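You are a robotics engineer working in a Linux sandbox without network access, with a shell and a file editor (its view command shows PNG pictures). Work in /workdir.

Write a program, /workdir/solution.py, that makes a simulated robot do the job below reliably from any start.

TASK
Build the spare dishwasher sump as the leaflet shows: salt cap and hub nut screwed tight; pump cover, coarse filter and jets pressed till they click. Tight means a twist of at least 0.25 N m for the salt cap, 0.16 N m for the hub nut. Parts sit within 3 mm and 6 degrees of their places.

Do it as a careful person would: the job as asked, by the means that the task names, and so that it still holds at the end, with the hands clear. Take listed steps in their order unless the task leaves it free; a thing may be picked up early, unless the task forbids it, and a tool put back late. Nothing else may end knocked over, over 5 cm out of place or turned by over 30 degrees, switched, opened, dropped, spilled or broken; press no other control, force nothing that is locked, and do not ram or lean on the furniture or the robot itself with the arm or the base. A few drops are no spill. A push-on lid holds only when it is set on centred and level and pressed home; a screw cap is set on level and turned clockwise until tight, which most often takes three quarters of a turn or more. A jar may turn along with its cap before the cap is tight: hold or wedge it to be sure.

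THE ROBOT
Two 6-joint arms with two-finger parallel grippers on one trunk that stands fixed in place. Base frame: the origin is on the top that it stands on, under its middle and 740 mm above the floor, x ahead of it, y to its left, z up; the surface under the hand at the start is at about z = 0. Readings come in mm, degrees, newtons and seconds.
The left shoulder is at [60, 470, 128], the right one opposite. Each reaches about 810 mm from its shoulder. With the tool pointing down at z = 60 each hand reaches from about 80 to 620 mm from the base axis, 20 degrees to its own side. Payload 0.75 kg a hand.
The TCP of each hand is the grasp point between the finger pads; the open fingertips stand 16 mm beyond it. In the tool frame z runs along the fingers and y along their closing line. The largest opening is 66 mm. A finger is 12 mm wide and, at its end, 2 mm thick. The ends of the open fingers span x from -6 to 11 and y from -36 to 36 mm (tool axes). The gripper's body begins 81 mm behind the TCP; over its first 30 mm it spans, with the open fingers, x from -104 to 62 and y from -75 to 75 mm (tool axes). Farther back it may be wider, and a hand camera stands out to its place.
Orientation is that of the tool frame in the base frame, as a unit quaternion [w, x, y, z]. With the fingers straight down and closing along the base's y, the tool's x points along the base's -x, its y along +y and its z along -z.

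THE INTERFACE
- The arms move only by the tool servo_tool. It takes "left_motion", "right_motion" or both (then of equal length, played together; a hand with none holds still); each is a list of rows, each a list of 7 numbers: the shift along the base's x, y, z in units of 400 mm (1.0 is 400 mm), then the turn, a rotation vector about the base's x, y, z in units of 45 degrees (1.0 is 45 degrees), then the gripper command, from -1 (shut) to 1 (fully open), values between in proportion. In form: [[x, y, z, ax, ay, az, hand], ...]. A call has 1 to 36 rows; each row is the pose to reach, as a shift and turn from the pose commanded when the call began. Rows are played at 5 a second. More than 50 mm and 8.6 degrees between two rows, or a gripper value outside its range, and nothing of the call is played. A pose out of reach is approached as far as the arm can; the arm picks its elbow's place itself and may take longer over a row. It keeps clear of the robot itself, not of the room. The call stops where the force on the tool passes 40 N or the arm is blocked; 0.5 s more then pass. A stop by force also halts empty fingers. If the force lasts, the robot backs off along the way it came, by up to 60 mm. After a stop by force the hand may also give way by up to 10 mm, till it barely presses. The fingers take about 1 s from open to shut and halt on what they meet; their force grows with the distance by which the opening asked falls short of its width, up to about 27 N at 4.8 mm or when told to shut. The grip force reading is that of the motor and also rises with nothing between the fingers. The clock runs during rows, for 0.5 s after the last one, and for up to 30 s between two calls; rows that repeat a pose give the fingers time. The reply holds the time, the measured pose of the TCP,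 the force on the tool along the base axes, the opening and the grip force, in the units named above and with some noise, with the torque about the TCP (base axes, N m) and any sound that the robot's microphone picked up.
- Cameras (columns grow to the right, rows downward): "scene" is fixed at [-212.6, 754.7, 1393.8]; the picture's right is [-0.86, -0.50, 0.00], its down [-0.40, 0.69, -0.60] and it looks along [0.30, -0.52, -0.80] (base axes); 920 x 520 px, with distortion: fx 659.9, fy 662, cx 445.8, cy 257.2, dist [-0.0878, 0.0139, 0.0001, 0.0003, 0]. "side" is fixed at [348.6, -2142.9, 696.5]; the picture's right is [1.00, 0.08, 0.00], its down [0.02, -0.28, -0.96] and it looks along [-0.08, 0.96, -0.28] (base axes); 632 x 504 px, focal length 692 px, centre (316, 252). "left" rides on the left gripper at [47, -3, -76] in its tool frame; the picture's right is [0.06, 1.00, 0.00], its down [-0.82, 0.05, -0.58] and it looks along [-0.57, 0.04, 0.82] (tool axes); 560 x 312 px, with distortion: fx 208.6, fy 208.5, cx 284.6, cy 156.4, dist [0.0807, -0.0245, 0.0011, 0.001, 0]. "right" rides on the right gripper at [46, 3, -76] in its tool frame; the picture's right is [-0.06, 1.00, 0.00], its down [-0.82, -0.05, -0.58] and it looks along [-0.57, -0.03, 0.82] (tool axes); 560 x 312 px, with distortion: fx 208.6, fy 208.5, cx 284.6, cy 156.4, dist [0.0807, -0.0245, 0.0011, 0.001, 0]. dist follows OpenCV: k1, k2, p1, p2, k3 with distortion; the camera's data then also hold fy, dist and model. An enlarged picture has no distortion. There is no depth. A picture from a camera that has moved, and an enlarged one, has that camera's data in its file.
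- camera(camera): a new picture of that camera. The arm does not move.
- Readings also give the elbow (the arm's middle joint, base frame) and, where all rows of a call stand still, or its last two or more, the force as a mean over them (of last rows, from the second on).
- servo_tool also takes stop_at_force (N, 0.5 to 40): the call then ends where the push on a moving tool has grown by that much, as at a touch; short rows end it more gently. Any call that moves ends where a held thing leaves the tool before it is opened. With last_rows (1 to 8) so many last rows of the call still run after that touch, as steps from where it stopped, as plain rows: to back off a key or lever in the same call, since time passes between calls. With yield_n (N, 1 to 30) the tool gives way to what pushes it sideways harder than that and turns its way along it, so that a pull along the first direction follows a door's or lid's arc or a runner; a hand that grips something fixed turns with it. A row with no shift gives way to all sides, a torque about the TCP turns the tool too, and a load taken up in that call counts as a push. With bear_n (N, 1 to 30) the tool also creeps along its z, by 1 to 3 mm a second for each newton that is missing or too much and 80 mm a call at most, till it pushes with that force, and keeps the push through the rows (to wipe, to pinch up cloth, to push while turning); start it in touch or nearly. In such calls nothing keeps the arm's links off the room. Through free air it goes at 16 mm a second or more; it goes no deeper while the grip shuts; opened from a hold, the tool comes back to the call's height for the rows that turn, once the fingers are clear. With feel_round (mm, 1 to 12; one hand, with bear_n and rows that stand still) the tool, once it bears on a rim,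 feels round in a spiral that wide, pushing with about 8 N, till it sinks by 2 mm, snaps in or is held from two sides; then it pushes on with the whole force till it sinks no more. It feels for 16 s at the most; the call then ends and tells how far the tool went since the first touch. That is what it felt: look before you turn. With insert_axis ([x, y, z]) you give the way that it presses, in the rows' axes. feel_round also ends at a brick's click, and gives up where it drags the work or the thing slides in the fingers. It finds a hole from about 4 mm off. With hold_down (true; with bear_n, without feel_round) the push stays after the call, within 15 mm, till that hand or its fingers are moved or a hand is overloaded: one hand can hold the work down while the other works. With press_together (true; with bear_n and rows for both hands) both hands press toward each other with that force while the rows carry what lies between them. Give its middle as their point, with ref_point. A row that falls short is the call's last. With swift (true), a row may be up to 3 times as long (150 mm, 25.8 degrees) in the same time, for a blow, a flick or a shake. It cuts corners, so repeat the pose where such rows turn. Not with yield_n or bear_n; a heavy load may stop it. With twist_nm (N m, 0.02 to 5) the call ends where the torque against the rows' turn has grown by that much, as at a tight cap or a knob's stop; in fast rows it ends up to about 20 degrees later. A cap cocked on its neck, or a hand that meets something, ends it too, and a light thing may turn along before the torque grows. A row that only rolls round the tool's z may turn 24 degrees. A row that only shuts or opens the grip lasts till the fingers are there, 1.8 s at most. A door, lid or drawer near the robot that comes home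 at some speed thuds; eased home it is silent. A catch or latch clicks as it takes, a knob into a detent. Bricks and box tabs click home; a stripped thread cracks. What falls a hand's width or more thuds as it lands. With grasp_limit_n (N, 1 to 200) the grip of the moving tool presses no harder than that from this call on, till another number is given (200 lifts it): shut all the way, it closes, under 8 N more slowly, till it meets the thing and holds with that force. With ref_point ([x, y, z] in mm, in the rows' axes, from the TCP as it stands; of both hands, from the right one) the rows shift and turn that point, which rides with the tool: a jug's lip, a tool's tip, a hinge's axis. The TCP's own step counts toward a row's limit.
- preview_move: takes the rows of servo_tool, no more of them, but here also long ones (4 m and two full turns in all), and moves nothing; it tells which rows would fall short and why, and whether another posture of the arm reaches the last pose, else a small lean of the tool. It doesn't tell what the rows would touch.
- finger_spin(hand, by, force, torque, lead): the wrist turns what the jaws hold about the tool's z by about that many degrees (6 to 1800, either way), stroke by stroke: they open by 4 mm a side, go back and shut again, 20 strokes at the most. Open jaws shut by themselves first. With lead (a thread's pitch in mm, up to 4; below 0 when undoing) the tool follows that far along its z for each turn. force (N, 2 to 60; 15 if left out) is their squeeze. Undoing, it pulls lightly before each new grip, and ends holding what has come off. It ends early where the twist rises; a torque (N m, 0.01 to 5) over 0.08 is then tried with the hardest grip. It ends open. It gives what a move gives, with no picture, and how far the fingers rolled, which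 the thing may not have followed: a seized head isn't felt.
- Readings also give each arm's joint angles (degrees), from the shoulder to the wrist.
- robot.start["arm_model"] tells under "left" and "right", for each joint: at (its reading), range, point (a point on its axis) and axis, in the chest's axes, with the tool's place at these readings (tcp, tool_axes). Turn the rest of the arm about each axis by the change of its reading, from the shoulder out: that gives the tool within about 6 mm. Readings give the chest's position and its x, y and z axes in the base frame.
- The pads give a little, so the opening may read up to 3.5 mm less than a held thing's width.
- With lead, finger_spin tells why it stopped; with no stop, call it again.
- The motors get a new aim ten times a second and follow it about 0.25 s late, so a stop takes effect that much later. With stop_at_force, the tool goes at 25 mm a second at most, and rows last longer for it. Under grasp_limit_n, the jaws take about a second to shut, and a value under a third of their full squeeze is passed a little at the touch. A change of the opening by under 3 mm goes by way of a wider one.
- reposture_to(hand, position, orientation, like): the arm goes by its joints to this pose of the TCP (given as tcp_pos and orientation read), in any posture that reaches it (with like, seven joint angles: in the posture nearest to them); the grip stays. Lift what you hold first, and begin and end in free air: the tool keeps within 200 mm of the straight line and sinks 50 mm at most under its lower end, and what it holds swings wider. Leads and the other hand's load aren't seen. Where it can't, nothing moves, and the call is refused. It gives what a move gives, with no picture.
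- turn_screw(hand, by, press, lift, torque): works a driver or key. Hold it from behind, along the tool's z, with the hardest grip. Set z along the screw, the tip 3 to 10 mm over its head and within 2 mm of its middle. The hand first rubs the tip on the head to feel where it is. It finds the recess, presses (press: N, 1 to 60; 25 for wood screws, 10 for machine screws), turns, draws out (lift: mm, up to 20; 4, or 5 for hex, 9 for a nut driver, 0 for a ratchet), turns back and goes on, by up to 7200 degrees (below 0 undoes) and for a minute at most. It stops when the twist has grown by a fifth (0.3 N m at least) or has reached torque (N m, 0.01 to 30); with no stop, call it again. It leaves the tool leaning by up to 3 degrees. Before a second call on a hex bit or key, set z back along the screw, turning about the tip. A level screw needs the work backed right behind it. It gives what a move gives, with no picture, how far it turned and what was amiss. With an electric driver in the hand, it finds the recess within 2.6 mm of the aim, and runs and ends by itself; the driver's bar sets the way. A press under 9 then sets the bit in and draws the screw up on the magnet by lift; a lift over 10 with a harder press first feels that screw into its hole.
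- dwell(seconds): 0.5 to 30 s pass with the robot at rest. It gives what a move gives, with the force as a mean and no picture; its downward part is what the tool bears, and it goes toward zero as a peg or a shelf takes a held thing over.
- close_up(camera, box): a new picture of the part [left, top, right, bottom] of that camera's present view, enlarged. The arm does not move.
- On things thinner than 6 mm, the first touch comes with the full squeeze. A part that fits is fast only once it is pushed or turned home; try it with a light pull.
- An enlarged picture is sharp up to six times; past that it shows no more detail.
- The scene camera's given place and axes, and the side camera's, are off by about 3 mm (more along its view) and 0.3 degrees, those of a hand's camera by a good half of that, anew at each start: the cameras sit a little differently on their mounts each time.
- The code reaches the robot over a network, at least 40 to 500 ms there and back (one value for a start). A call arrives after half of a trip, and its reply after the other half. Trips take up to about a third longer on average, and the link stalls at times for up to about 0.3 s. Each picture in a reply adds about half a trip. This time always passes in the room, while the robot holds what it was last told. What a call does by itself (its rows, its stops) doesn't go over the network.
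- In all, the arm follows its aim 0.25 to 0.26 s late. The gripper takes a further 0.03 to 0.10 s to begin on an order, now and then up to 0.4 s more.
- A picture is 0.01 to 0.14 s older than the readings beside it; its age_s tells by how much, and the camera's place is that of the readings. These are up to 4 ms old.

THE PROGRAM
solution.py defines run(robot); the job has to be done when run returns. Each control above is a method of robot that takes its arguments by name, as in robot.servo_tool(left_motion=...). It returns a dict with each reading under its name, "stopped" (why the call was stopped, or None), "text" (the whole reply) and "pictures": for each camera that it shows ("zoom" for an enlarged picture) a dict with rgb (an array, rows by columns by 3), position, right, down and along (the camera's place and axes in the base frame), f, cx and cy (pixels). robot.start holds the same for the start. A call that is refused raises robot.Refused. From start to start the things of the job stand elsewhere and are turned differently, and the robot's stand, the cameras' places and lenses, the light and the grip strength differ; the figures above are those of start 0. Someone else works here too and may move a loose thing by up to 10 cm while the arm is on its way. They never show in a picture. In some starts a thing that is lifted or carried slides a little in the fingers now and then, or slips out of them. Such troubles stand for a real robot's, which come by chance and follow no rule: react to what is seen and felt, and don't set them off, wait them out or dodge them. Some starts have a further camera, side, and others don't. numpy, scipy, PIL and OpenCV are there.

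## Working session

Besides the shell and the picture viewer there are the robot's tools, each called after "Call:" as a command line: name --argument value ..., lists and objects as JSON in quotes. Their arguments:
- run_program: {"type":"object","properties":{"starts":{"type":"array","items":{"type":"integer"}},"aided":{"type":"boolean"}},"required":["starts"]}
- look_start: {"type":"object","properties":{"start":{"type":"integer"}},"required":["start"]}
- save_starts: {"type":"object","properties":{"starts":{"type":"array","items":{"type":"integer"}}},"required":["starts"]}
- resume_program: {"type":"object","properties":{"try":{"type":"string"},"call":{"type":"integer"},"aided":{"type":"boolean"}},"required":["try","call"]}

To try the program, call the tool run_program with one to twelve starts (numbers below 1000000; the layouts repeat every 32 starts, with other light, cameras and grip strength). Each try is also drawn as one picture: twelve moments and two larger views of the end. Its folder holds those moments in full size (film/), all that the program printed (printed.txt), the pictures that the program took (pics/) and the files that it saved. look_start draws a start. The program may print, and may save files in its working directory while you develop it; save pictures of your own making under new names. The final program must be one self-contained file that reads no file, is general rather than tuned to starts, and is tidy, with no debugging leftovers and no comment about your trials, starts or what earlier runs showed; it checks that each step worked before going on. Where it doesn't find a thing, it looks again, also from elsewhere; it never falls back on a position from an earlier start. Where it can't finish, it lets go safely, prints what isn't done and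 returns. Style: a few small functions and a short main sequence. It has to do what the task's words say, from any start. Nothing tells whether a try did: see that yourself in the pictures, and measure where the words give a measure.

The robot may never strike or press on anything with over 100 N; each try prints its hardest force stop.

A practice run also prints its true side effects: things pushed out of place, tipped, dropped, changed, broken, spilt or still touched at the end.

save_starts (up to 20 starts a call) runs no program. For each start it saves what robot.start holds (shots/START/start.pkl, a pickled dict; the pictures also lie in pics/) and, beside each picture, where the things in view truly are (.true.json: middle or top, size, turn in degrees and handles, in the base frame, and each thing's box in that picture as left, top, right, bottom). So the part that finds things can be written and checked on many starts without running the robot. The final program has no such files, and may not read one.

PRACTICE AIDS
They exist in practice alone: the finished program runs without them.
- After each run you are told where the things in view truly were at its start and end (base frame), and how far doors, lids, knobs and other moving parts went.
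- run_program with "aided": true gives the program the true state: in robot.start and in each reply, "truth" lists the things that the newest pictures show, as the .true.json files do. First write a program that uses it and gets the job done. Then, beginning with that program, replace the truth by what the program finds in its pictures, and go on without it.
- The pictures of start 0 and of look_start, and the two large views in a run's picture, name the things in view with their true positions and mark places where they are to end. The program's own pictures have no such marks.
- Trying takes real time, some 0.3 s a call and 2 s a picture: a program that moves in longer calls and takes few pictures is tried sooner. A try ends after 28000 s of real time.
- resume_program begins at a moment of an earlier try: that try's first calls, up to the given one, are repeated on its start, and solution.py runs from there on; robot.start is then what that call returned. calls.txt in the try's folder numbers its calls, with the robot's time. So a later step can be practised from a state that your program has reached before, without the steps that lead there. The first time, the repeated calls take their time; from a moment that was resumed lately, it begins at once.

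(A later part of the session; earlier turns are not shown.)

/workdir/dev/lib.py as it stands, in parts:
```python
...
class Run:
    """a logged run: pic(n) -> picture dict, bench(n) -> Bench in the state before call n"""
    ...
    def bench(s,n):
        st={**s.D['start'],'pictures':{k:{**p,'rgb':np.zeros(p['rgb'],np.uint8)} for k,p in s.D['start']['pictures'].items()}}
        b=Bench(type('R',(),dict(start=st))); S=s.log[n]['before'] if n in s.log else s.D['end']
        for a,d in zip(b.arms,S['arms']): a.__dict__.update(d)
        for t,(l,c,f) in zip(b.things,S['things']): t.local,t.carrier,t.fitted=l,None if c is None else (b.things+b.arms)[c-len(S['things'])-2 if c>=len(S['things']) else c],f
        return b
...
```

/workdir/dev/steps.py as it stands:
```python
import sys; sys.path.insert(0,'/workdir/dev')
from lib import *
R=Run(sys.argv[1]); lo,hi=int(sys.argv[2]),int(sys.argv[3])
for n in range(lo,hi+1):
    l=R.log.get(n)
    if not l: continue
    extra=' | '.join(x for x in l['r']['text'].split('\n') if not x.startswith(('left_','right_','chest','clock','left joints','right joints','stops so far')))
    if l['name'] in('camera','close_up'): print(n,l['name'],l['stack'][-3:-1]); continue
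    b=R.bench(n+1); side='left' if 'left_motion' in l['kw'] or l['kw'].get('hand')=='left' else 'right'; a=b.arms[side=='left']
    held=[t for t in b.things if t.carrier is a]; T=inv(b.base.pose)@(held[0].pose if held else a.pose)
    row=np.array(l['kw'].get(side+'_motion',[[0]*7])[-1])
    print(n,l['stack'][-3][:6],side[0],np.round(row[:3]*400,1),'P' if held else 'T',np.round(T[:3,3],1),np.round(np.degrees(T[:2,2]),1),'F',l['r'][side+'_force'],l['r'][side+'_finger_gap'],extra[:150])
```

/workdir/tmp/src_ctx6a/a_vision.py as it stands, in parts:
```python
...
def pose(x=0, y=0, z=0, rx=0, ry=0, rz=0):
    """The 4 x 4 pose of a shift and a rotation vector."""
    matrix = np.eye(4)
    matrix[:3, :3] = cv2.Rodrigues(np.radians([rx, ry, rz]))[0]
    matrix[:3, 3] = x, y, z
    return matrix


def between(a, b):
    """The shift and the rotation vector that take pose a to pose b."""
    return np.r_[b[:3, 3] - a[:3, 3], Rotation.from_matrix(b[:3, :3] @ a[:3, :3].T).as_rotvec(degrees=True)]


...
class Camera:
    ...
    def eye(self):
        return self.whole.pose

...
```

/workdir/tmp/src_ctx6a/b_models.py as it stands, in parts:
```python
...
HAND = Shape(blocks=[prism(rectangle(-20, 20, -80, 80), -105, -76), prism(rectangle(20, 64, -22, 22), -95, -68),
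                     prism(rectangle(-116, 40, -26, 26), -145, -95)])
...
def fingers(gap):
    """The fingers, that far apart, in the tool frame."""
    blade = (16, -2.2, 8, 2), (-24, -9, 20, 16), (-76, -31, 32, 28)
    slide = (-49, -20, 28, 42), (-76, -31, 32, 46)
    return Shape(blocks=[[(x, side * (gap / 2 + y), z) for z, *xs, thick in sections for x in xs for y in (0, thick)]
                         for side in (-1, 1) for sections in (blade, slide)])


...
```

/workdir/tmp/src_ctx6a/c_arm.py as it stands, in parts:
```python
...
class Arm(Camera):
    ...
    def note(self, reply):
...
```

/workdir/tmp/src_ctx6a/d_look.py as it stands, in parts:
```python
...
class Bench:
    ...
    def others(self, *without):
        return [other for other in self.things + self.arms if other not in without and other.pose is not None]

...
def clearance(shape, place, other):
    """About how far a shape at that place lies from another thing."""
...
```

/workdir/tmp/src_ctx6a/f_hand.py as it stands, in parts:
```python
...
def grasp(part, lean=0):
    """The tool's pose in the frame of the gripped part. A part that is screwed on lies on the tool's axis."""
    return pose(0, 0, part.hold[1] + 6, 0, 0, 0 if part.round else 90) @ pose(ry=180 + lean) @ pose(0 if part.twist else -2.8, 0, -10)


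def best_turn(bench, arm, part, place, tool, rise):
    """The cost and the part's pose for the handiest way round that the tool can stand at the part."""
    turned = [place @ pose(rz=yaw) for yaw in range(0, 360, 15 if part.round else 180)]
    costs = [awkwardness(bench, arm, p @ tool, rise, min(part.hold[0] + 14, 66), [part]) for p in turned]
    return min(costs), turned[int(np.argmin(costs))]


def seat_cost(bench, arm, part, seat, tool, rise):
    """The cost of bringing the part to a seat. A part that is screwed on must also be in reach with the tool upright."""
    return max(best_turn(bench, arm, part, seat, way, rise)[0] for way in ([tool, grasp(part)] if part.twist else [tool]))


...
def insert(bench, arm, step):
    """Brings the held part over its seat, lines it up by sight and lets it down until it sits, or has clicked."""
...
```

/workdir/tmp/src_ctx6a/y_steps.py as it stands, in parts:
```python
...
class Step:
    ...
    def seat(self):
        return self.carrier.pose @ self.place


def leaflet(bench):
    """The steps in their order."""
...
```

```bash
cd /workdir && cat > tmp/d87.py <<'E'
import sys; sys.path.insert(0,'/workdir/dev')
from lib import *
R=Run('019_start87')
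for n in (362,364,366,398):
    b=R.bench(n); steps=leaflet(b); st=steps[6]; part=st.part; arm=b.arms[0]
    print(n,R.log[n]['stack'],part.carrier and part.carrier.name)
    if part.carrier is arm:
        print(between(np.eye(4),part.local), seat_cost(b,arm,part,st.seat,inv(part.local),st.rise))
        for way in (inv(part.local),grasp(part)):
            c,p=best_turn(b,arm,part,st.seat,way,st.rise); print(c,between(st.seat,p))
            tool=p@way
            load=[part]
            movers=[('hand',HAND,tool),('fing',fingers(66),tool),('load',part.shape,tool@part.local)]
            for nm,sh,pl in movers:
                for o in b.others(*b.arms,part):
                    c=clearance(sh,pl,o)
                    if c<14: print('   ',nm,o.name,round(c,1))
for t in b.things: print(t.name,t.fitted,None if t.pose is None else t.pose[:3,3])
E
python3 tmp/d87.py
```

```text
362 ['persist', 'install', 'fetch', 'pick', 'lower', 'go', 'play'] None
364 ['persist', 'install', 'fetch', 'pick', 'lower', 'go', 'play'] None
366 ['build', 'persist', 'install', 'fetch', 'lift', 'go', 'play'] right
[   1.      0.     21.21    0.24 -179.89    0.75] 242.68050804222239
242.68050804222239 [ 0.  0.  0.  0.  0. 30.]
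    fing base 10.5
    fing salt seal 5.0
    fing hub nut 12.8
    load base -4.9
    load salt seal 0.0
    load hub nut -10.1
238.1640405743559 [ 0.  0.  0.  0.  0. 45.]
    fing base 10.7
    fing salt seal 6.0
    fing hub nut 10.8
    load base -5.9
    load salt seal 0.5
    load hub nut -9.5
398 ['persist', 'install', 'fetch', 'pick', 'grip_part', 'grip', 'play'] None
base True [343.98 -77.82   0.  ]
spray arm False [173.87 -80.34   0.  ]
flat sieve True [326.7    7.77  40.  ]
salt cap False [219.82   3.69   0.  ]
salt seal True [ 384.94 -174.17   40.  ]
pump cover True [ 295.62 -151.32   32.  ]
fine filter True [326.7    7.77  10.  ]
coarse filter True [326.7    7.77  14.  ]
pump impeller True [ 295.62 -151.32   10.  ]
hub nut False [ 375.76 -174.32   40.  ]
thrust ring False [ 290.81 -275.95    0.  ]
hub washer False [ 361.13 -277.74    0.  ]
blue jet False [ 316.43 -340.39    0.  ]
blue jet False [ 242.99 -257.03    0.  ]
blue jet False [ 179.28 -385.55    0.  ]
blue jet False [ 255.36 -402.81    0.  ]
orange jet False [ 361.39 -323.21    0.  ]
orange jet False [ 416.24 -416.25    0.  ]
zone True [0.95 1.1  0.  ]
zone True [0.95 1.1  0.  ]
zone True [0.95 1.1  0.  ]
zone True [0.95 1.1  0.  ]
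zone True [0.95 1.1  0.  ]
zone True [0.95 1.1  0.  ]
```

View /workdir/runs/019_start87/film.png

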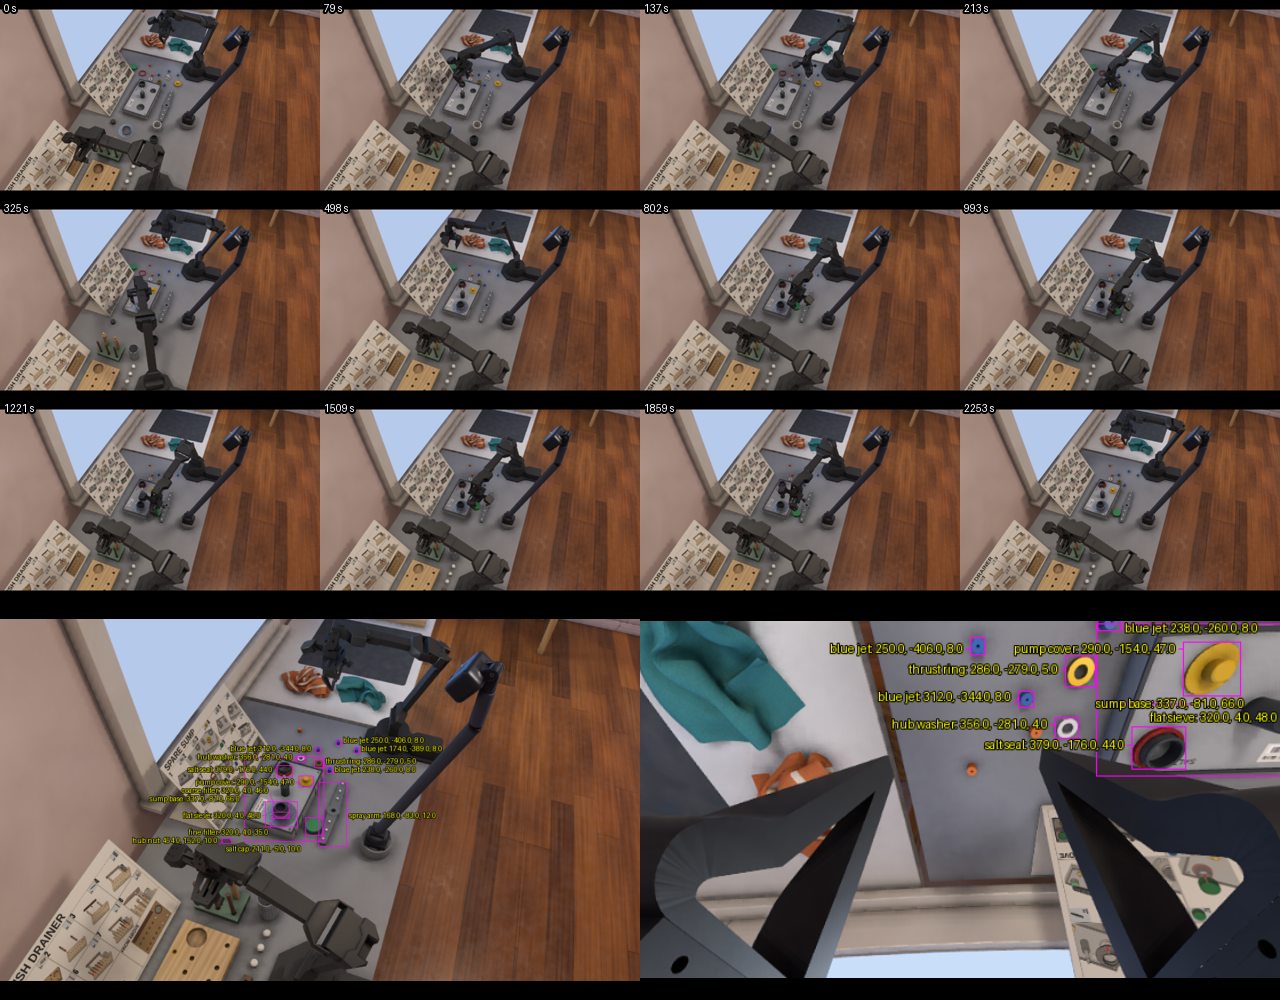

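```bash
cd /workdir && for s in 76 77 78 80 86; do echo == $s; grep -E "pump impeller" runs/019_start$s/say.txt | cut -c1-150; done; python3 dev/steps.py 019_start76 56 72 | cut -c1-170
```

```text
== 76
[37] PLAN pump impeller 28.5 right 0
[41] look pump impeller [-0.89  0.55  0.45  0.    0.    0.  ] 0.85 1.0
[58] hold pump impeller 13.9 [ 1.25 -0.01 -0.36 -0.26  0.56 -0.01] [0.73, 0.74]
[67] HARDER pump impeller [ 0.1   0.94 15.91 -0.01  0.   -0.03] 7.700000000000001
[72] seated pump impeller [ 0.18  1.48  2.93  0.32  0.   -0.06] 10.3 
[72] TROUBLE the pump impeller did not go home
[78] hold pump impeller 13.9 [ 0.55  0.02 -0.19 -0.05  1.39 -0.  ] [0.72, 0.74]
[92] RIM pump impeller [ 0.97  0.68 16.18 -0.16 -0.16  0.15] 7.99
[93] seated pump impeller [ 0.01 -0.22 -1.37  0.34 -0.16  0.21] -2.0 
[97] check pump impeller [ 0.19  0.72 -1.08  0.39  0.22 -0.  ] 0.86  base [351.66 -97.86  -4.13]
== 77
[35] PLAN pump impeller 28.5 right 0
[41] look pump impeller [-0.73  0.25 -0.6   0.    0.    0.  ] 0.8 1.0
[58] hold pump impeller 13.8 [ 0.66 -0.12  1.55 -0.23  0.49 -0.01] [0.7, 0.71]
[68] RIM pump impeller [ 2.63  2.33 17.56  0.57 -0.65 -0.06] 5.445
[69] HARDER pump impeller [ 0.55 -1.87  6.68  1.26 -0.83 -0.11] -4.154999999999999
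[76] seated pump impeller [ 2.    1.25 -0.81  2.   -1.54 -0.28] 16.2 
[83] check pump impeller [ 0.36  0.36  0.03 -0.06  0.02 -0.  ] 0.85  base [376.71 -75.81  -3.47]
== 78
[36] PLAN pump impeller 29.2 right 0
[40] look pump impeller [0.19 0.56 0.15 0.   0.   0.  ] 0.85 1.0
[59] hold pump impeller 13.9 [ 1.19 -0.16 -0.4  -0.1   0.43 -0.01] [0.62, 0.63]
[73] RIM pump impeller [ 2.17  2.11 17.08  0.36 -0.67  0.11] 7.199999999999999
[74] HARDER pump impeller [-0.19 -2.11  5.72  0.83 -0.71  0.66] -5.0
[80] seated pump impeller [ 0.43  0.48 -2.07  1.45 -1.23  0.8 ] 11.3 
[86] check pump impeller [ 0.3   0.51 -0.18  0.27  0.06  0.  ] 0.78  base [380.24 -92.42  -3.47]
== 80
[35] PLAN pump impeller 28.4 right 0
[39] look pump impeller [ 0.17  0.67 -0.34  0.    0.    0.  ] 0.86 1.0
[56] hold pump impeller 13.7 [ 0.63 -0.1   0.31 -0.2   0.09 -0.01] [0.78, 0.79]
[68] RIM pump impeller [ 2.19  2.98 17.65  0.94 -0.72  0.21] 6.7
[69] seated pump impeller [ 0.38  0.88 -1.16  1.01 -1.06  0.11] -1.1 
[73] check pump impeller [ 0.02  0.48 -0.26 -0.   -0.06  0.  ] 0.79  base [336.69 -81.08   6.18]
== 86
[127] PLAN pump impeller 28.5 right 0
[133] look pump impeller [-0.88  2.24 -0.09  0.    0.    0.  ] 0.83 1.0
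[152] hold pump impeller 13.9 [ 0.39 -0.05 -0.21 -0.41  0.01 -0.02] [0.69, 0.7]
[168] RIM pump impeller [ 2.39  2.98 16.75  0.44 -0.37 -0.04] 9.49
[169] seated pump impeller [-0.37  1.3  -1.1   0.96 -0.68  0.28] -4.0 
[173] check pump impeller [ 0.    0.12 -0.68  0.21  0.05 -0.  ] 0.86  base [376.88 -92.74  -2.92]
56 travel r [  2.   -1.9 -17.5] P [-44.5 -71.6  55.8] [-0.3 -0.5] F [-0.6, 0.1, 2.3] 13.9 
57 camera ['look_at_seat', 'shoot']
58 close_up ['look_at_seat', 'shoot']
59 lower r [-2.1 -3.8 -8.1] P [-46.6 -75.5  46.6] [0.1 0. ] F [1.7, 2.9, 3.6] 13.9 
60 lower r [ 0.6  0.4 -5.2] P [-44.9 -74.2  43.1] [ 0.1 -0.2] F [0.8, 1.5, 4.2] 13.9 
61 lower r [-1.1 -0.6 -4. ] P [-45.1 -76.5  38.3] [-0.2  0. ] F [1.2, 1.7, 4.2] 13.9 
62 lower r [-0.7  1.5 -2.4] P [-45.6 -75.5  35.7] [-0.2  0.2] F [0.7, 0.5, 4.6] 13.9 
63 lower r [-0.3  0.4 -2.5] P [-46.6 -75.2  33. ] [0.1 0.1] F [0.7, 2.3, 3.7] 13.9 
64 lower r [ 0.6  0.2 -2.5] P [-46.2 -74.8  30.6] [0.1 0.1] F [1.4, 0.7, 4.9] 13.9 
65 lower r [ 0.2 -0.2 -2.5] P [-46.1 -74.4  28.3] [-0.  0.] F [1.1, 2.0, 4.6] 13.9 
66 lower r [ 0.  0. -3.] P [-46.1 -74.2  26.2] [-0.  0.] F [1.7, 0.7, 6.4] 13.9 
67 lower r [ 0.  0. -3.] P [-46.  -74.1  25.9] [-0.  0.] F [-0.6, 0.0, 12.3] 13.9 
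68 lower r [ 0.  0. -3.] P [-45.5 -72.7  25.1] [-0.1 -0.5] F [-0.3, -1.0, 14.6] 14.0 
69 lower r [ 0.  0. -3.] P [-46.3 -73.2  16.6] [ 0.  -0.2] F [0.3, 0.7, 4.1] 13.9 
70 lower r [ 0.  0. -3.] P [-46.2 -73.3  15. ] [ 0.  -0.2] F [0.8, 1.0, 8.6] 13.9 
71 lower r [ 0.  0. -3.] P [-46.1 -73.4  14.1] [ 0.  -0.2] F [-0.6, -0.9, 11.3] 13.9 
72 lower r [ 0.  0. -3.] P [-45.9 -73.5  12.9] [ 0.  -0.3] F [-1.0, -1.9, 14.9] 13.9 
```

```bash
cd /workdir && for s in 78 86; do echo == $s; grep -E "salt seal" runs/019_start$s/say.txt | cut -c1-150; done; python3 dev/steps.py 019_start78 258 270 | cut -c1-170;  python3 dev/steps.py 019_start78 296 340 | cut -c1-170
```

```text
== 78
[252] PLAN salt seal 18.1 right 0
[258] look salt seal [-1.68 -0.66 -1.17  0.    0.    0.  ] 0.84 1.0
[268] TROUBLE the salt seal is not in the fingers
[270] PLAN salt seal 30.5 right 0
[276] look salt seal [-13.07 -14.97  -0.25   0.     0.     0.  ] 0.51 0.6666666666666666
[291] hold salt seal 54.3 [-2.95 -0.05  1.4   0.04 -0.49 -0.  ] [0.72, 0.72]
[308] HARDER salt seal [ 1.28  0.76 16.44  0.29 -0.51  0.08] 7.805000000000001
[310] seated salt seal [ 1.53  1.29 12.76  0.47 -0.69  0.22] 16.6 
[310] TROUBLE the salt seal did not go home
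[315] hold salt seal 54.3 [ 2.09 -0.04  2.69 -0.09 23.35  0.07] [0.28, 0.71]
[322] hold salt seal 54.3 [-0.11 -0.05  0.13  0.06 -0.11 -0.02] [0.7, 0.7]
[335] HARDER salt seal [ 1.38  0.95 13.48  0.47 -0.73 -0.12] 12.525
[336] seated salt seal [ 1.72  1.35 12.5   0.51 -0.86 -0.09] 16.3 
[336] TROUBLE the salt seal did not go home
[341] hold salt seal 53.5 [ 1.61 -0.01 -0.87 -0.2  15.21  0.52] [0.28, 0.75]
[355] PLAN salt seal 26.0 right 0
[360] look salt seal [-1.46 -1.47 -1.18  0.    0.   -0.  ] 0.87 1.0
[377] hold salt seal 54.8 [-0.3  -0.13  1.12  0.03  0.12 -0.01] [0.73, 0.77]
[395] seated salt seal [ 0.24  0.11 -1.41 -0.21  0.39  0.05] 9.6 
[400] check salt seal [ 1.03  0.27 -1.36  0.91 -2.01 -0.  ] 0.78  base [371.3  -98.71  -7.67]
== 86
[335] PLAN salt seal 17.9 right 0
[342] look salt seal [-0.32 -0.22 -1.09  0.    0.    0.  ] 0.89 1.0
[359] hold salt seal 53.9 [-0.25 -0.14  1.77  0.03 -1.48 -0.  ] [0.8, 0.81]
[371] RIM salt seal [ 2.57  2.   20.59  0.32 -0.69  0.28] 4.590000000000001
[372] HARDER salt seal [ 0.63  0.18  8.62  1.26 -1.35  0.7 ] -1.81
[378] seated salt seal [ 0.01  0.63  2.52  1.65 -1.82  0.77] 11.5 
[378] TROUBLE the salt seal did not go home
[384] hold salt seal 54.0 [ 0.19  0.11  0.65 -0.21  6.71  0.01] [0.76, 0.78]
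[408] seated salt seal [ 0.72  0.5  -0.69  0.37 -0.52 -0.15] 4.6 
[412] check salt seal [ 0.33  0.04 -0.76  0.91 -1.18  0.  ] 0.83  base [374.21 -94.32  -4.36]
258 close_up ['pick', 'shoot']
259 pick r [0. 0. 0.] T [  83.2 -202.6   78. ] [0.2 0.1] F [2.0, 1.3, 4.9] 65.8 
260 pick r [ -0.7   0.7 -39.1] T [  82.9 -201.3   38.1] [0.3 0.1] F [1.3, 0.7, 5.1] 65.8 
261 lower r [-0.7 -0.8 -5.7] T [  81.9 -201.7   32.8] [ 0.1 -0.4] F [2.2, 0.4, 5.1] 65.8 
262 lower r [ 0.3 -0.5 -4. ] T [  81.7 -200.6   28.3] [-0. -0.] F [1.7, 1.1, 4.0] 65.8 
263 lower r [ 0.4 -1.7 -2.5] T [  82.8 -201.9   26. ] [ 0.  -0.2] F [1.2, 0.8, 4.4] 65.8 
264 lower r [-0.6 -0.3 -2.5] T [  81.6 -203.    23.6] [-0.2  0.3] F [3.2, 1.4, 3.2] 65.8 
265 lower r [ 0.7  0.8 -2.5] T [  82.2 -203.9   21.3] [ 0.1 -0.1] F [0.4, -0.1, 3.8] 65.8 
266 lower r [ 0.2  1.7 -0.1] T [  81.1 -202.7   19.3] [-0.2 -0.2] F [-4.5, -2.8, 1.3] 65.8 
267 lower r [ 0.   0.  -1.3] T [  81.  -202.7   18.8] [-0.2 -0.2] F [-2.1, -1.1, 3.7] 65.8 
268 grip_p r [0. 0. 0.] T [  81.8 -202.5   17.9] [-0. -0.] F [-2.5, -0.8, 1.4] 4.7 
269 recove r [0. 0. 0.] T [  81.6 -202.5   17.7] [-0.1 -0.1] F [-1.5, -1.8, 2.6] 66.1 
270 lift r [-0.2 -0.3 45.1] T [  77.8 -204.2   50.4] [-1.8 -1.1] F [0.8, 0.0, -6.5] 66.1 
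296 lower r [ 0.8  0.9 -1.3] P [ 44.5 -96.1  65. ] [0.2 0.4] F [-2.7, -1.4, 1.8] 54.3 
297 lower r [-0.5  1.1 -0.7] P [ 45.8 -94.8  63.8] [-0.3 -0.2] F [5.2, 3.8, 2.6] 54.3 
298 lower r [-1.7 -0.  -0.3] P [ 44.8 -94.5  63.4] [-0.2  0.1] F [3.3, 2.5, 1.8] 54.3 
299 lower r [-0.7 -0.4 -0.1] P [ 43.1 -95.   62.1] [0.1 0.1] F [5.1, 5.1, 2.2] 54.3 
300 lower r [ 0.9 -0.  -0. ] P [ 43.  -95.1  62. ] [0.2 0.1] F [-2.2, -0.6, 0.6] 54.3 
301 lower r [ 1. -0. -0.] P [ 42.8 -95.3  62. ] [0.2 0.1] F [-6.3, -4.7, -1.8] 54.3 
302 lower r [ 1.2  0.2 -0. ] P [ 44.2 -93.9  62. ] [-0.2 -0.2] F [3.2, 2.3, 2.8] 54.3 
303 lower r [-0.2 -1.   0. ] P [ 43.1 -95.8  61.8] [0.1 0.3] F [-6.8, -4.5, -0.5] 54.3 
304 lower r [ 0.  0. -3.] P [ 43.5 -95.5  61.3] [0.  0.3] F [-3.7, -3.6, 1.7] 54.3 
305 lower r [ 0.  0. -3.] P [ 45.  -94.3  60.8] [-0.3 -0.1] F [1.9, 1.1, 4.4] 54.3 
306 lower r [ 0.  0. -3.] P [ 44.9 -94.4  60. ] [-0.3 -0.1] F [-0.6, 0.5, 8.0] 54.3 
307 lower r [ 0.  0. -3.] P [ 45.1 -94.1  57.9] [-0.5 -0.2] F [2.6, 1.9, 10.4] 54.3 
308 lower r [ 0.  0. -3.] P [ 45.2 -94.2  56.4] [-0.5 -0.3] F [0.8, 1.2, 11.9] 54.3 
309 lower r [ 0.   0.1 -7. ] P [ 45.4 -93.7  53.2] [-0.7 -0.5] F [-1.8, -1.1, 16.1] 54.3 
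310 lower r [ 0.  0. -3.] P [ 45.4 -93.6  52.8] [-0.7 -0.5] F [-2.6, -1.6, 20.7] 54.3 
311 lift r [-0.2 -0.4 45.1] P [ 41.7 -97.4  68.9] [1.4 1.4] F [0.0, 0.3, -6.8] 54.3 
312 travel r [-0.5 -0.7 90.1] P [ 44.  -95.7 159.7] [1.3 1.3] F [0.2, 0.6, -6.2] 54.3 
313 travel r [-213.3  236.3   -0. ] P [-182.6  128.   170.1] [-1.8 -0.4] F [-5.4, -21.7, -8.4] 54.3 
314 travel r [   8.    34.6 -144.9] P [-178.5  161.4   28.2] [-0.1 -0.3] F [0.6, 3.3, 4.1] 54.3 
315 close_up ['set_down', 'shoot']
316 lift r [-0.1 -0.5 45. ] P [-176.9  160.8   65.4] [-18.9 -12.5] F [-5.4, -21.8, -4.1] 54.3 
317 travel r [-12.2 -44.7 107.2] P [-184.5  119.8  159. ] [-18.6 -11. ] F [2.1, 8.8, -2.7] 54.3 
318 travel r [ 202.2 -222.8   11.6] P [ 35.4 -87.2 184.9] [0.1 0.1] F [9.0, 7.7, 3.6] 54.3 
319 go r [  7.7  -7.7 -10.9] P [ 43.8 -94.  176.1] [-0.4 -0.5] F [9.9, 6.7, 2.7] 54.3 
320 travel r [  0.5   0.1 -92.2] P [ 42.5 -96.4  92.4] [-0.8 -0.9] F [1.2, -0.1, 5.0] 54.3 
321 camera ['look_at_seat', 'shoot']
322 close_up ['look_at_seat', 'shoot']
323 lower r [-5.5 -1.9 -9.5] P [ 45.6 -96.7  82.2] [-0.   0.3] F [0.4, -0.1, 3.0] 54.3 
324 lower r [-1.5  1.8 -6.4] P [ 43.7 -96.6  76.1] [0.1 0.1] F [1.5, -0.6, 4.5] 54.3 
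325 lower r [ 0.5  1.6 -4.4] P [ 43.4 -94.   71.3] [0.2 0. ] F [0.8, -0.2, 3.9] 54.3 
326 lower r [ 0.5 -1.  -2.8] P [ 43.2 -94.1  69.6] [ 0.1 -0. ] F [0.8, 1.1, 4.9] 54.3 
327 lower r [ 0.7 -1.  -2.2] P [ 44.  -94.9  65.4] [-0.3 -0. ] F [2.4, 1.0, 3.0] 54.3 
328 lower r [ 0.1 -0.  -2.5] P [ 43.3 -95.1  62.4] [ 0.2 -0. ] F [-2.2, -1.6, 1.7] 54.3 
329 lower r [ 0.7 -0.  -0. ] P [ 44.1 -95.2  62.7] [-0.  0.] F [1.1, 0.8, 3.1] 54.3 
330 lower r [-0.   0.2 -2.5] P [ 45.  -94.4  61.5] [-0.3 -0.3] F [1.5, 0.9, 4.5] 54.3 
331 lower r [ 0.  0. -3.] P [ 44.7 -94.6  59.8] [-0.3 -0.3] F [0.7, 1.3, 7.8] 54.3 
332 lower r [ 0.  0. -3.] P [ 44.9 -94.5  58.6] [-0.5 -0.3] F [-1.1, -0.5, 8.3] 54.3 
333 lower r [ 0.  0. -3.] P [ 45.3 -94.2  56.4] [-0.5 -0.3] F [-0.5, -0.6, 9.9] 54.3 
334 lower r [ 0.  0. -3.] P [ 45.5 -94.   54. ] [-0.5 -0.3] F [-2.2, -1.6, 11.7] 54.3 
335 lower r [ 0.  0. -3.] P [ 45.3 -93.9  53.5] [-0.7 -0.5] F [-5.5, -3.9, 17.3] 54.3 
336 lower r [ 0.  0. -3.] P [ 45.6 -93.5  52.5] [-0.8 -0.6] F [-7.0, -4.8, 21.1] 54.3 
337 lift r [-0.1 -0.5 45.1] P [ 40.9 -96.5  73.7] [1.3 1. ] F [1.0, -0.2, -6.6] 53.5 
338 travel r [-0.2 -0.9 90.2] P [ 42.7 -95.3 162.6] [1.4 1.1] F [-0.3, 0.7, -5.5] 53.5 
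339 travel r [-193.9  269.2    2.2] P [-176.  157.  172.] [-1.5 -0.3] F [-4.0, -15.8, -5.6] 53.5 
340 travel r [  -1.     4.3 -147. ] P [-177.7  161.8   31.1] [-0.2 -0.2] F [-0.2, -0.6, 2.6] 53.5 
```

```bash
cd /workdir && python3 dev/steps.py 019_start77 62 76 | cut -c1-130; echo; python3 dev/steps.py 019_start80 61 69 | cut -c1-130; echo; python3 dev/steps.py 019_start86 160 169 | cut -c1-130; echo; python3 dev/steps.py 019_start86 364 378 | cut -c1-130
```

```text
62 lower r [ 0.5  0.4 -1.7] P [-48.1 -75.8  34.4] [0.1 0.1] F [-3.6, -5.0, 1.4] 13.8 
63 lower r [ 2.   0.6 -1.1] P [-48. -76.  32.] [0.4 0.4] F [-4.6, -5.1, 1.0] 13.8 
64 lower r [ 1.8  0.7 -0.3] P [-46.  -74.9  30.7] [0.  0.2] F [-6.2, -5.7, 0.5] 13.8 
65 lower r [-0.  -0.3 -2.5] P [-44.2 -73.3  30.1] [-0.3 -0.1] F [-2.4, -1.8, 2.6] 13.8 
66 lower r [-1.7 -1.6 -0. ] P [-44.4 -73.4  29.5] [-0.3 -0.1] F [3.8, 4.8, 1.8] 13.8 
67 lower r [-0.  0. -3.] P [-44.1 -72.9  28.7] [-0.4 -0.4] F [3.8, 4.3, 3.5] 13.8 
68 lower r [-0.  0. -3.] P [-43.5 -72.5  27.6] [-0.6 -0.6] F [1.9, 2.4, 9.5] 13.8 
69 instal r [0. 0. 0.] P [-45.3 -76.8  16.7] [-0.8 -1.3] F [0.3, -0.3, -0.1] 13.8 the right tool went since the first touch: [-2.0
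70 lower r [-0.  0. -3.] P [-45.3 -76.7  16.7] [-0.8 -1.4] F [0.5, 1.6, 5.7] 13.8 
71 lower r [-0.  0. -3.] P [-45.1 -76.2  16.2] [-1.  -1.5] F [-0.3, -0.7, 6.3] 13.8 
72 lower r [-0.  0. -3.] P [-45.  -75.4  13.9] [-0.9 -1.6] F [-0.3, -0.5, 6.9] 13.8 
73 lower r [-0.  0. -3.] P [-44.9 -75.4  10.7] [-1.1 -1.6] F [0.5, 1.5, 7.4] 13.8 
74 lower r [-0.  0. -3.] P [-44.4 -74.2   9.7] [-1.2 -1.9] F [0.0, 1.1, 8.9] 13.8 
75 lower r [-0.  0. -3.] P [-44.2 -73.7   9.4] [-1.3 -2. ] F [-3.0, -3.3, 14.3] 13.8 
76 lower r [-0.  0. -3.] T [-45.1 -71.3  45.7] [1.5 2.9] F [-2.4, -2.5, 21.0] 13.8 

61 lower r [-0.5  0.7 -1.4] P [-46.4 -77.   32.4] [0.2 0.4] F [-1.7, -2.1, 1.8] 13.7 
62 lower r [ 0.   1.8 -0.5] P [-46.8 -75.5  32.2] [0.4 0. ] F [-2.9, -2.5, 2.4] 13.7 
63 lower r [ 0.5  0.6 -0.4] P [-45.2 -75.3  31.8] [0. 0.] F [-1.9, -2.9, 2.6] 13.7 
64 lower r [-0.9  0.2 -0.3] P [-46.2 -74.4  31.3] [0.  0.1] F [-2.1, -3.5, 3.6] 13.7 
65 lower r [ 0.2 -0.7 -0.1] P [-45.5 -73.3  29.7] [-0.3 -0.4] F [3.8, 3.8, 1.7] 13.7 
66 lower r [ 0. -0. -3.] P [-45.3 -73.4  28.3] [-0.4 -0.5] F [1.3, 1.2, 3.2] 13.7 
67 lower r [ 0. -0. -3.] P [-44.7 -72.8  27.8] [-0.6 -0.6] F [1.7, 1.3, 8.4] 13.7 
68 lower r [ 0. -0. -3.] P [-43.5 -72.3  27.6] [-0.8 -0.9] F [0.0, -0.2, 11.0] 13.7 
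69 instal r [0. 0. 0.] T [-42.3 -73.5  43.6] [1.2 0.8] F [0.9, -0.4, 3.2] 13.8 the right tool went since the first touch: [-2.1, -

160 lower r [1.1 0.5 0. ] P [-46.2 -76.2  30.5] [0.2 0.2] F [-5.1, -6.9, -1.1] 13.9 
161 lower r [ 0.2  1.1 -0. ] P [-45.3 -75.2  30.3] [-0.1 -0.1] F [-2.6, -3.5, 0.5] 13.9 
162 lower r [-0.6  0.3 -0. ] P [-45.2 -75.1  30.3] [-0.1 -0.1] F [-3.1, -2.5, 0.3] 13.9 
163 lower r [-0.7  0.2 -0. ] P [-45.1 -75.1  30.3] [-0.1 -0.1] F [0.6, 0.4, 1.2] 13.9 
164 lower r [-0.8  0.2 -0. ] P [-46.1 -75.2  30.5] [0.1 0.1] F [-5.9, -6.3, -0.4] 13.9 
165 lower r [ 0.1  0.1 -2.5] P [-46.  -75.   29.3] [0.1 0.1] F [-3.5, -4.5, 2.8] 13.9 
166 lower r [-0.  0. -3.] P [-45.2 -73.7  27.2] [-0.1 -0.1] F [-1.2, -1.5, 2.7] 13.9 
167 lower r [-0.  0. -3.] P [-44.2 -72.6  26.8] [-0.3 -0.2] F [0.5, 1.1, 8.4] 13.9 
168 lower r [-0.  0. -3.] P [-43.8 -71.9  26.7] [-0.3 -0.5] F [1.0, 1.0, 13.5] 13.9 
169 instal r [0. 0. 0.] T [-47.  -70.7  42.4] [0.9 1.1] F [-0.9, 0.4, 0.0] 14.0 the right tool went since the first touch: [-2.8, 

364 lower r [ 0.4  0.2 -2.5] P [ 43.9 -95.6  64.8] [-0.1 -0. ] F [-3.1, -2.7, 1.4] 53.9 
365 lower r [ 0.2  0.6 -0.6] P [ 43.9 -95.7  63.8] [-0.   0.1] F [-4.7, -4.1, 1.8] 53.9 
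366 lower r [ 0.1  0.6 -0.3] P [ 43.6 -95.5  63. ] [ 0.2 -0.1] F [-3.4, -1.7, 1.7] 53.9 
367 lower r [0.4 0.5 0. ] P [ 44.  -95.9  63. ] [ 0.2 -0. ] F [-6.8, -5.8, 0.4] 53.9 
368 lower r [-0.   0.9  0. ] P [ 44.1 -95.8  62.9] [ 0.2 -0. ] F [-7.3, -4.7, 0.1] 53.9 
369 lower r [-0.1  0.8  0. ] P [ 44.1 -95.5  62. ] [0.1 0.3] F [-7.7, -6.8, 0.1] 53.9 
370 lower r [-0.1  0.5 -2.5] P [ 46.8 -93.   61.7] [-0.7 -0.4] F [2.7, 2.2, 3.7] 53.9 
371 lower r [-0.  0. -3.] P [ 46.5 -92.9  60.6] [-0.7 -0.4] F [4.7, 4.2, 8.3] 53.9 
372 instal r [0. 0. 0.] P [ 44.6 -94.8  48.6] [-1.3 -1.3] F [4.5, 4.0, 1.9] 53.9 the right tool went since the first touch: [-2.5,
373 lower r [-0.  0. -3.] P [ 44.2 -94.7  47.9] [-1.3 -1.5] F [4.2, 3.7, 4.8] 53.9 
374 lower r [-0.  0. -3.] P [ 44.2 -94.5  46.1] [-1.5 -1.6] F [2.6, 2.5, 4.4] 53.9 
375 lower r [-0.  0. -3.] P [ 44.3 -94.5  45. ] [-1.6 -1.7] F [0.6, 0.7, 4.9] 53.9 
376 lower r [-0.  0. -3.] P [ 44.1 -94.5  43.7] [-1.7 -1.8] F [-1.1, -0.7, 6.7] 53.9 
377 lower r [-0.  0. -3.] P [ 44.  -94.5  42.7] [-1.7 -1.8] F [-1.3, -0.9, 12.5] 53.9 
378 lower r [-0.  0. -3.] P [ 44.  -94.4  42.5] [-1.7 -1.8] F [-5.2, -2.8, 15.2] 53.9 
```

```bash
cd /workdir && cat dev/stat.py; python3 dev/stat.py 019 check; python3 dev/stat.py 019 seated
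```

```text
import sys,re,glob,collections,numpy as np
np.set_printoptions(suppress=True,linewidth=200,precision=1)
key=sys.argv[2]; D=collections.defaultdict(list)
for d in sorted(glob.glob(f'/workdir/runs/{sys.argv[1]}*')):
    for l in open(d+'/say.txt'):
        m=re.match(r'\[\d+\] '+key+r' ([a-z ]+?) (?:[\d.]+ )?\[([^\]]*)\] \[?([-\d.]+)',l)
        if m and (key not in('look',) or float(m[3])>.4): D[m[1]].append([*map(float,m[2].split()),float(m[3])])
for k,v in D.items(): v=np.array(v); print('%-14s'%k,len(v),'mean',v.mean(0),'sd',v.std(0),'z',v[:,2].min(),v[:,2].max(),'q',v[:,6].min())
pump impeller  12 mean [ 0.   0.4 -0.4  0.2  0.2  0.   0.8] sd [0.2 0.2 0.4 0.2 0.2 0.  0. ] z -1.08 0.21 q 0.78
pump cover     12 mean [ 0.2  0.3 -0.6  0.3  0.   0.   0.7] sd [0.2 0.1 0.3 0.3 0.5 0.  0. ] z -1.06 -0.18 q 0.68
fine filter    12 mean [ 0.1 -0.1 -0.4  0.1  0.2  0.   0.8] sd [0.6 0.7 0.6 0.7 0.7 0.  0. ] z -2.03 0.29 q 0.73
flat sieve     12 mean [ 0.2 -0.2 -0.7 -0.  -0.2  0.   0.7] sd [0.7 0.9 1.  1.2 1.  0.  0.1] z -2.5 1.46 q 0.53
coarse filter  12 mean [0.2 0.1 0.8 0.3 0.  0.  0.5] sd [0.5 0.7 0.9 0.5 0.4 0.  0. ] z -0.4 2.3 q 0.48
salt seal      12 mean [ 0.   0.1 -0.9  1.5 -1.9  0.   0.9] sd [0.6 0.4 0.4 0.6 0.4 0.  0. ] z -1.7 0.01 q 0.78
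salt cap       11 mean [ 0.  -0.1  0.2 -0.8  0.9  0.   0.7] sd [0.3 0.6 1.2 1.1 1.4 0.  0. ] z -1.09 2.48 q 0.56
thrust ring    11 mean [ 0.3  0.2 -1.  -0.7  0.3  0.   0.8] sd [0.2 0.3 0.5 1.2 1.2 0.  0.1] z -1.72 -0.35 q 0.66
spray arm      11 mean [ 0.1  0.2 -0.3 -0.3  0.1 -0.   0.6] sd [0.2 0.3 0.3 0.1 0.3 0.3 0. ] z -0.96 0.2 q 0.55
hub washer     11 mean [ 0.2 -0.   0.6 -0.  -0.1  0.   0.9] sd [0.2 0.7 0.2 0.4 0.2 0.  0. ] z 0.15 0.91 q 0.85
hub nut        11 mean [ 0.1  0.4 -0.8  0.1  0.3  0.   0.6] sd [0.2 0.4 0.2 0.7 0.4 0.  0.1] z -1.33 -0.51 q 0.46
orange jet     22 mean [ 0.2  0.  -0.3 -0.   0.   0.   0.9] sd [0.7 0.4 1.1 0.5 0.8 0.  0. ] z -2.85 1.5 q 0.85
blue jet       44 mean [ 0.4 -0.1 -1.8  0.3  0.8 -0.   0.9] sd [0.4 0.5 1.2 1.  1.1 0.  0. ] z -3.92 1.57 q 0.8
pump impeller  13 mean [ 0.4  0.7 -0.3  0.5 -0.4  0.1  6.7] sd [0.6 0.6 1.3 0.6 0.5 0.3 5.6] z -2.07 2.93 q -4.0
pump cover     12 mean [ 0.2  0.1 -0.1  0.4 -0.3 -0.   3.8] sd [0.5 0.4 0.6 0.5 0.4 0.3 4.8] z -1.32 1.12 q -5.8
fine filter    13 mean [ 0.1 -0.8  1.6 -0.9 -0.4 -0.1  6.8] sd [0.8 1.1 6.3 0.7 0.3 0.2 3. ] z -1.62 23.22 q -0.1
flat sieve     12 mean [ 0.6 -0.3 -0.6 -0.5 -0.3 -0.1  7.1] sd [0.9 0.8 0.5 0.3 0.2 0.2 1.9] z -2.16 -0.06 q 4.7
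coarse filter  12 mean [-0.3 -0.1  0.1 -0.3 -0.3 -0.1  2.6] sd [1.5 0.8 0.5 0.6 0.5 0.1 1.8] z -0.34 1.39 q -0.8
salt seal      15 mean [ 0.3  0.2  0.9  0.3 -0.4  0.1  8.5] sd [0.7 0.6 4.7 0.4 0.5 0.3 4.6] z -1.61 12.76 q -3.6
salt cap       11 mean [ 0.4  0.   8.3  0.1 -0.2 -0.   9. ] sd [0.9 0.7 0.2 0.1 0.1 0.1 1.6] z 7.98 8.72 q 6.2
thrust ring    11 mean [ 0.3  0.4 -0.8  0.5 -0.5  0.   7.6] sd [0.4 0.3 0.3 0.3 0.3 0.2 1.8] z -1.31 -0.32 q 5.3
spray arm      11 mean [ 0.   0.3 -0.5  0.5 -0.3  0.   9. ] sd [0.4 0.4 0.5 0.2 0.3 0.3 1.4] z -1.38 0.23 q 6.8
hub washer     12 mean [ 0.4  0.4  0.7  0.3 -0.2 -0.1  7.7] sd [0.4 0.4 2.  0.3 0.4 0.2 1.7] z -0.69 7.17 q 5.0
hub nut        11 mean [ 0.   0.6  8.7  0.2 -0.2  0.   7.1] sd [0.6 0.7 0.3 0.1 0.2 0.1 1.3] z 8.23 9.14 q 5.0
orange jet     22 mean [ 0.9  0.3 -7.   0.4 -0.3 -0.1  2.6] sd [1.4 0.7 1.9 0.6 0.5 0.2 2.8] z -10.46 -4.59 q -0.4
blue jet       44 mean [ 0.2 -0.5 -4.   0.  -0.1 -0.1  2.4] sd [0.7 0.7 1.1 0.3 0.3 0.2 1.9] z -5.92 -2.12 q -2.6
```

```bash
cd /workdir && cat > dev/desc.py <<'E'
"""desc.py PREFIX... : lateral error of inserts as they pass their lead"""
import sys; sys.path.insert(0,'/workdir/dev')
from lib import *
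import os,collections
out=[]
for pre in sys.argv[1:]:
  for d in sorted(glob.glob(f'/workdir/runs/{pre}*')):
    cache=d+'/desc.pkl'
    if not os.path.exists(cache):
        R=Run(os.path.basename(d)); b=R.bench(1); steps=leaflet(b); seqs=[]; cur=None
        def setb(n):
            S=R.log[n]['before'] if n in R.log else R.D['end']
            for a,dd in zip(b.arms,S['arms']): a.__dict__.update(dd)
            for t,(l,c,f) in zip(b.things,S['things']): t.local,t.carrier,t.fitted=l,None if c is None else (b.things+b.arms)[c],f
        for n in sorted(R.log):
            l=R.log[n]
            if 'insert' in l['stack'] and 'lower' in l['stack']:
                side='left' if 'left_motion' in l['kw'] else 'right'; a=b.arms[side=='left']
                setb(n); st=next(s for s in steps if s.part.carrier is a); loc=st.part.local; seat=st.seat
                e0=between(seat,a.pose@loc); P0=a.pose@loc; q0=a.joints.copy()
                setb(n+1); a.note(l['r']); P1=a.pose@loc
                if cur is None: cur=dict(run=os.path.basename(d),n=n,part=st.part.name,side=side,lead=st.lead,rows=[],out=((seat[:3,3]-a.shoulder)*[1,1,0])/norm((seat[:3,3]-a.shoulder)[:2])); seqs.append(cur)
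                row=np.array(l['kw'][side+'_motion'][-1])
                cur['rows'].append(np.r_[(P0-seat)[:3,3],(P1-seat)[:3,3],row[:3]*400,l['r'][side+'_force'],np.degrees(P1[:2,2]-seat[:2,2]),a.joints-q0])
            else: cur=None
        pickle.dump(seqs,open(cache,'wb'))
    out+=pickle.load(open(cache,'rb'))
if __name__=='__main__':
    D=collections.defaultdict(list)
    for s in out:
        r=np.array(s['rows'])
        if r[0,2]<s['lead']+4: continue
        k=np.argmax(r[:,5]<s['lead']-1) if (r[:,5]<s['lead']-1).any() else len(r)-1
        dith=int((r[:k+1,8]>-1.5).sum())
        D[s['part']].append((norm(r[k,3:5]),dith,k+1))
    for p,v in D.items():
        v=np.array(v); print('%-14s'%p,len(v),'err mean %.2f max %.1f  >1.3: %d'%(v[:,0].mean(),v[:,0].max(),(v[:,0]>1.3).sum()),'calls %.1f'%v[:,2].mean())
    v=np.vstack([np.array(x) for x in D.values()])
    for lo,hi in (0,0),(1,1),(2,3),(4,6),(7,99):
        m=(v[:,1]>=lo)&(v[:,1]<=hi)
        if m.any(): print('dither',lo,hi,m.sum(),'mean %.2f  p90 %.2f  >1.3: %.2f'%(v[m,0].mean(),np.percentile(v[m,0],90),(v[m,0]>1.3).mean()))
E
python3 dev/desc.py 018 019
```

```text
pump impeller  25 err mean 0.88 max 2.9  >1.3: 5 calls 9.7
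pump cover     24 err mean 0.77 max 1.9  >1.3: 2 calls 9.5
fine filter    25 err mean 0.88 max 2.2  >1.3: 6 calls 7.0
flat sieve     26 err mean 0.96 max 1.9  >1.3: 7 calls 6.5
coarse filter  22 err mean 1.05 max 2.5  >1.3: 7 calls 5.7
salt seal      25 err mean 0.91 max 3.3  >1.3: 5 calls 9.2
salt cap       21 err mean 0.83 max 1.5  >1.3: 2 calls 8.8
thrust ring    21 err mean 0.82 max 2.0  >1.3: 2 calls 8.8
spray arm      21 err mean 0.58 max 1.4  >1.3: 1 calls 9.0
hub washer     22 err mean 0.85 max 1.7  >1.3: 3 calls 8.9
hub nut        21 err mean 0.76 max 1.4  >1.3: 1 calls 7.6
orange jet     42 err mean 0.71 max 2.7  >1.3: 5 calls 8.2
blue jet       84 err mean 0.79 max 3.7  >1.3: 11 calls 8.2
dither 0 0 112 mean 0.72  p90 1.30  >1.3: 0.11
dither 1 1 76 mean 0.72  p90 1.30  >1.3: 0.12
dither 2 3 104 mean 0.87  p90 1.40  >1.3: 0.12
dither 4 6 60 mean 1.03  p90 1.75  >1.3: 0.28
dither 7 99 27 mean 0.86  p90 1.60  >1.3: 0.22
```

```bash
cd /workdir && cat > dev/descfit.py <<'E'
import sys; sys.path.insert(0,'/workdir/dev'); 
from desc import *
for side in 'right','left':
  for lab,sel in (('down',lambda r:r[8]<-1.5),('dith',lambda r:r[8]>=-1.5)):
    for ax in 0,1:
        X=[];Y=[]
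        for s in out:
            if s['side']!=side: continue
            r=np.array(s['rows']); o=s['out'][:2]; v=o if ax==0 else np.array([-o[1],o[0]])
            for k in range(2,len(r)):
                if r[k,5]>s['lead']-1.5 and sel(r[k]) and r[k,8]>-6:
                    X.append([r[k,6:8]@v,r[k-1,6:8]@v,(r[k-1,3:5]-r[k-1,0:2])@v,r[k-1,9:11]@v,r[k-1,11]-4,r[k,8]+2.5,1]); Y.append((r[k,3:5]-r[k,0:2])@v)
        X=np.array(X);Y=np.array(Y)
        print(side,lab,'rt'[ax],len(Y),'sd(Y-u) %.2f'%(Y-X[:,0]).std())
        for cols in [0,6],[0,1,2,6],[0,3,6],[0,3,4,6],[0,1,2,3,4,5,6]:
            c=np.linalg.lstsq(X[:,cols],Y,rcond=None)[0]; print('    ',cols,c,'res %.2f'%(Y-X[:,cols]@c).std())
E
python3 dev/descfit.py 018 019
```

```text
right down r 1117 sd(Y-u) 0.70
     [0, 6] [0.96 0.04] res 0.70
     [0, 1, 2, 6] [ 0.63  0.58 -0.3   0.03] res 0.67
     [0, 3, 6] [ 0.94 -0.03  0.08] res 0.68
     [0, 3, 4, 6] [ 0.92 -0.02 -0.03  0.04] res 0.68
     [0, 1, 2, 3, 4, 5, 6] [ 0.72  0.42 -0.2  -0.02 -0.02 -0.02  0.01] res 0.66
right down t 1117 sd(Y-u) 0.64
     [0, 6] [0.65 0.  ] res 0.61
     [0, 1, 2, 6] [ 0.13  0.63 -0.37 -0.  ] res 0.58
     [0, 3, 6] [ 0.62 -0.18  0.01] res 0.60
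     [0, 3, 4, 6] [ 0.62 -0.18 -0.01 -0.  ] res 0.60
     [0, 1, 2, 3, 4, 5, 6] [ 0.14  0.6  -0.36 -0.12 -0.01  0.01 -0.  ] res 0.57
right dith r 680 sd(Y-u) 0.78
     [0, 6] [ 0.78 -0.1 ] res 0.76
     [0, 1, 2, 6] [-0.94  1.84 -1.5  -0.1 ] res 0.73
     [0, 3, 6] [ 0.7  -0.04 -0.04] res 0.72
     [0, 3, 4, 6] [ 0.68 -0.03 -0.03 -0.1 ] res 0.72
     [0, 1, 2, 3, 4, 5, 6] [-0.07  0.87 -0.66 -0.02 -0.03  0.1  -0.31] res 0.71
right dith t 680 sd(Y-u) 0.71
     [0, 6] [ 0.59 -0.04] res 0.63
     [0, 1, 2, 6] [-1.46  2.19 -1.8  -0.03] res 0.58
     [0, 3, 6] [ 0.57 -0.1  -0.04] res 0.63
     [0, 3, 4, 6] [ 0.57 -0.1   0.03  0.02] res 0.63
     [0, 1, 2, 3, 4, 5, 6] [-1.39  2.11 -1.73 -0.04  0.03  0.08 -0.12] res 0.58
left down r 191 sd(Y-u) 0.86
     [0, 6] [1.15 0.2 ] res 0.85
     [0, 1, 2, 6] [ 0.62  0.68 -0.39  0.14] res 0.81
     [0, 3, 6] [ 1.14 -0.02  0.21] res 0.82
     [0, 3, 4, 6] [ 1.13 -0.02 -0.01  0.19] res 0.82
     [0, 1, 2, 3, 4, 5, 6] [ 0.9   0.37 -0.15 -0.02  0.01  0.09  0.2 ] res 0.79
left down t 191 sd(Y-u) 0.62
     [0, 6] [0.54 0.02] res 0.56
     [0, 1, 2, 6] [ 0.04  0.55 -0.38  0.02] res 0.54
     [0, 3, 6] [ 0.54 -0.07  0.02] res 0.56
     [0, 3, 4, 6] [ 0.55 -0.07  0.    0.03] res 0.56
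     [0, 1, 2, 3, 4, 5, 6] [ 0.07  0.52 -0.35 -0.06  0.01  0.07  0.06] res 0.54
left dith r 91 sd(Y-u) 0.89
     [0, 6] [ 1.03 -0.13] res 0.89
     [0, 1, 2, 6] [ 0.27  0.9  -0.63 -0.08] res 0.86
     [0, 3, 6] [ 0.95 -0.03  0.09] res 0.82
     [0, 3, 4, 6] [ 0.91 -0.03 -0.03 -0.  ] res 0.82
     [0, 1, 2, 3, 4, 5, 6] [ 1.11 -0.03  0.14 -0.03 -0.02 -0.19  0.38] res 0.81
left dith t 91 sd(Y-u) 0.75
     [0, 6] [ 0.58 -0.16] res 0.66
     [0, 1, 2, 6] [-0.92  1.56 -1.2  -0.14] res 0.57
     [0, 3, 6] [ 0.58 -0.   -0.16] res 0.66
     [0, 3, 4, 6] [ 0.58 -0.   -0.02 -0.21] res 0.65
     [0, 1, 2, 3, 4, 5, 6] [-0.99  1.67 -1.31  0.05  0.01 -0.29  0.45] res 0.56
```

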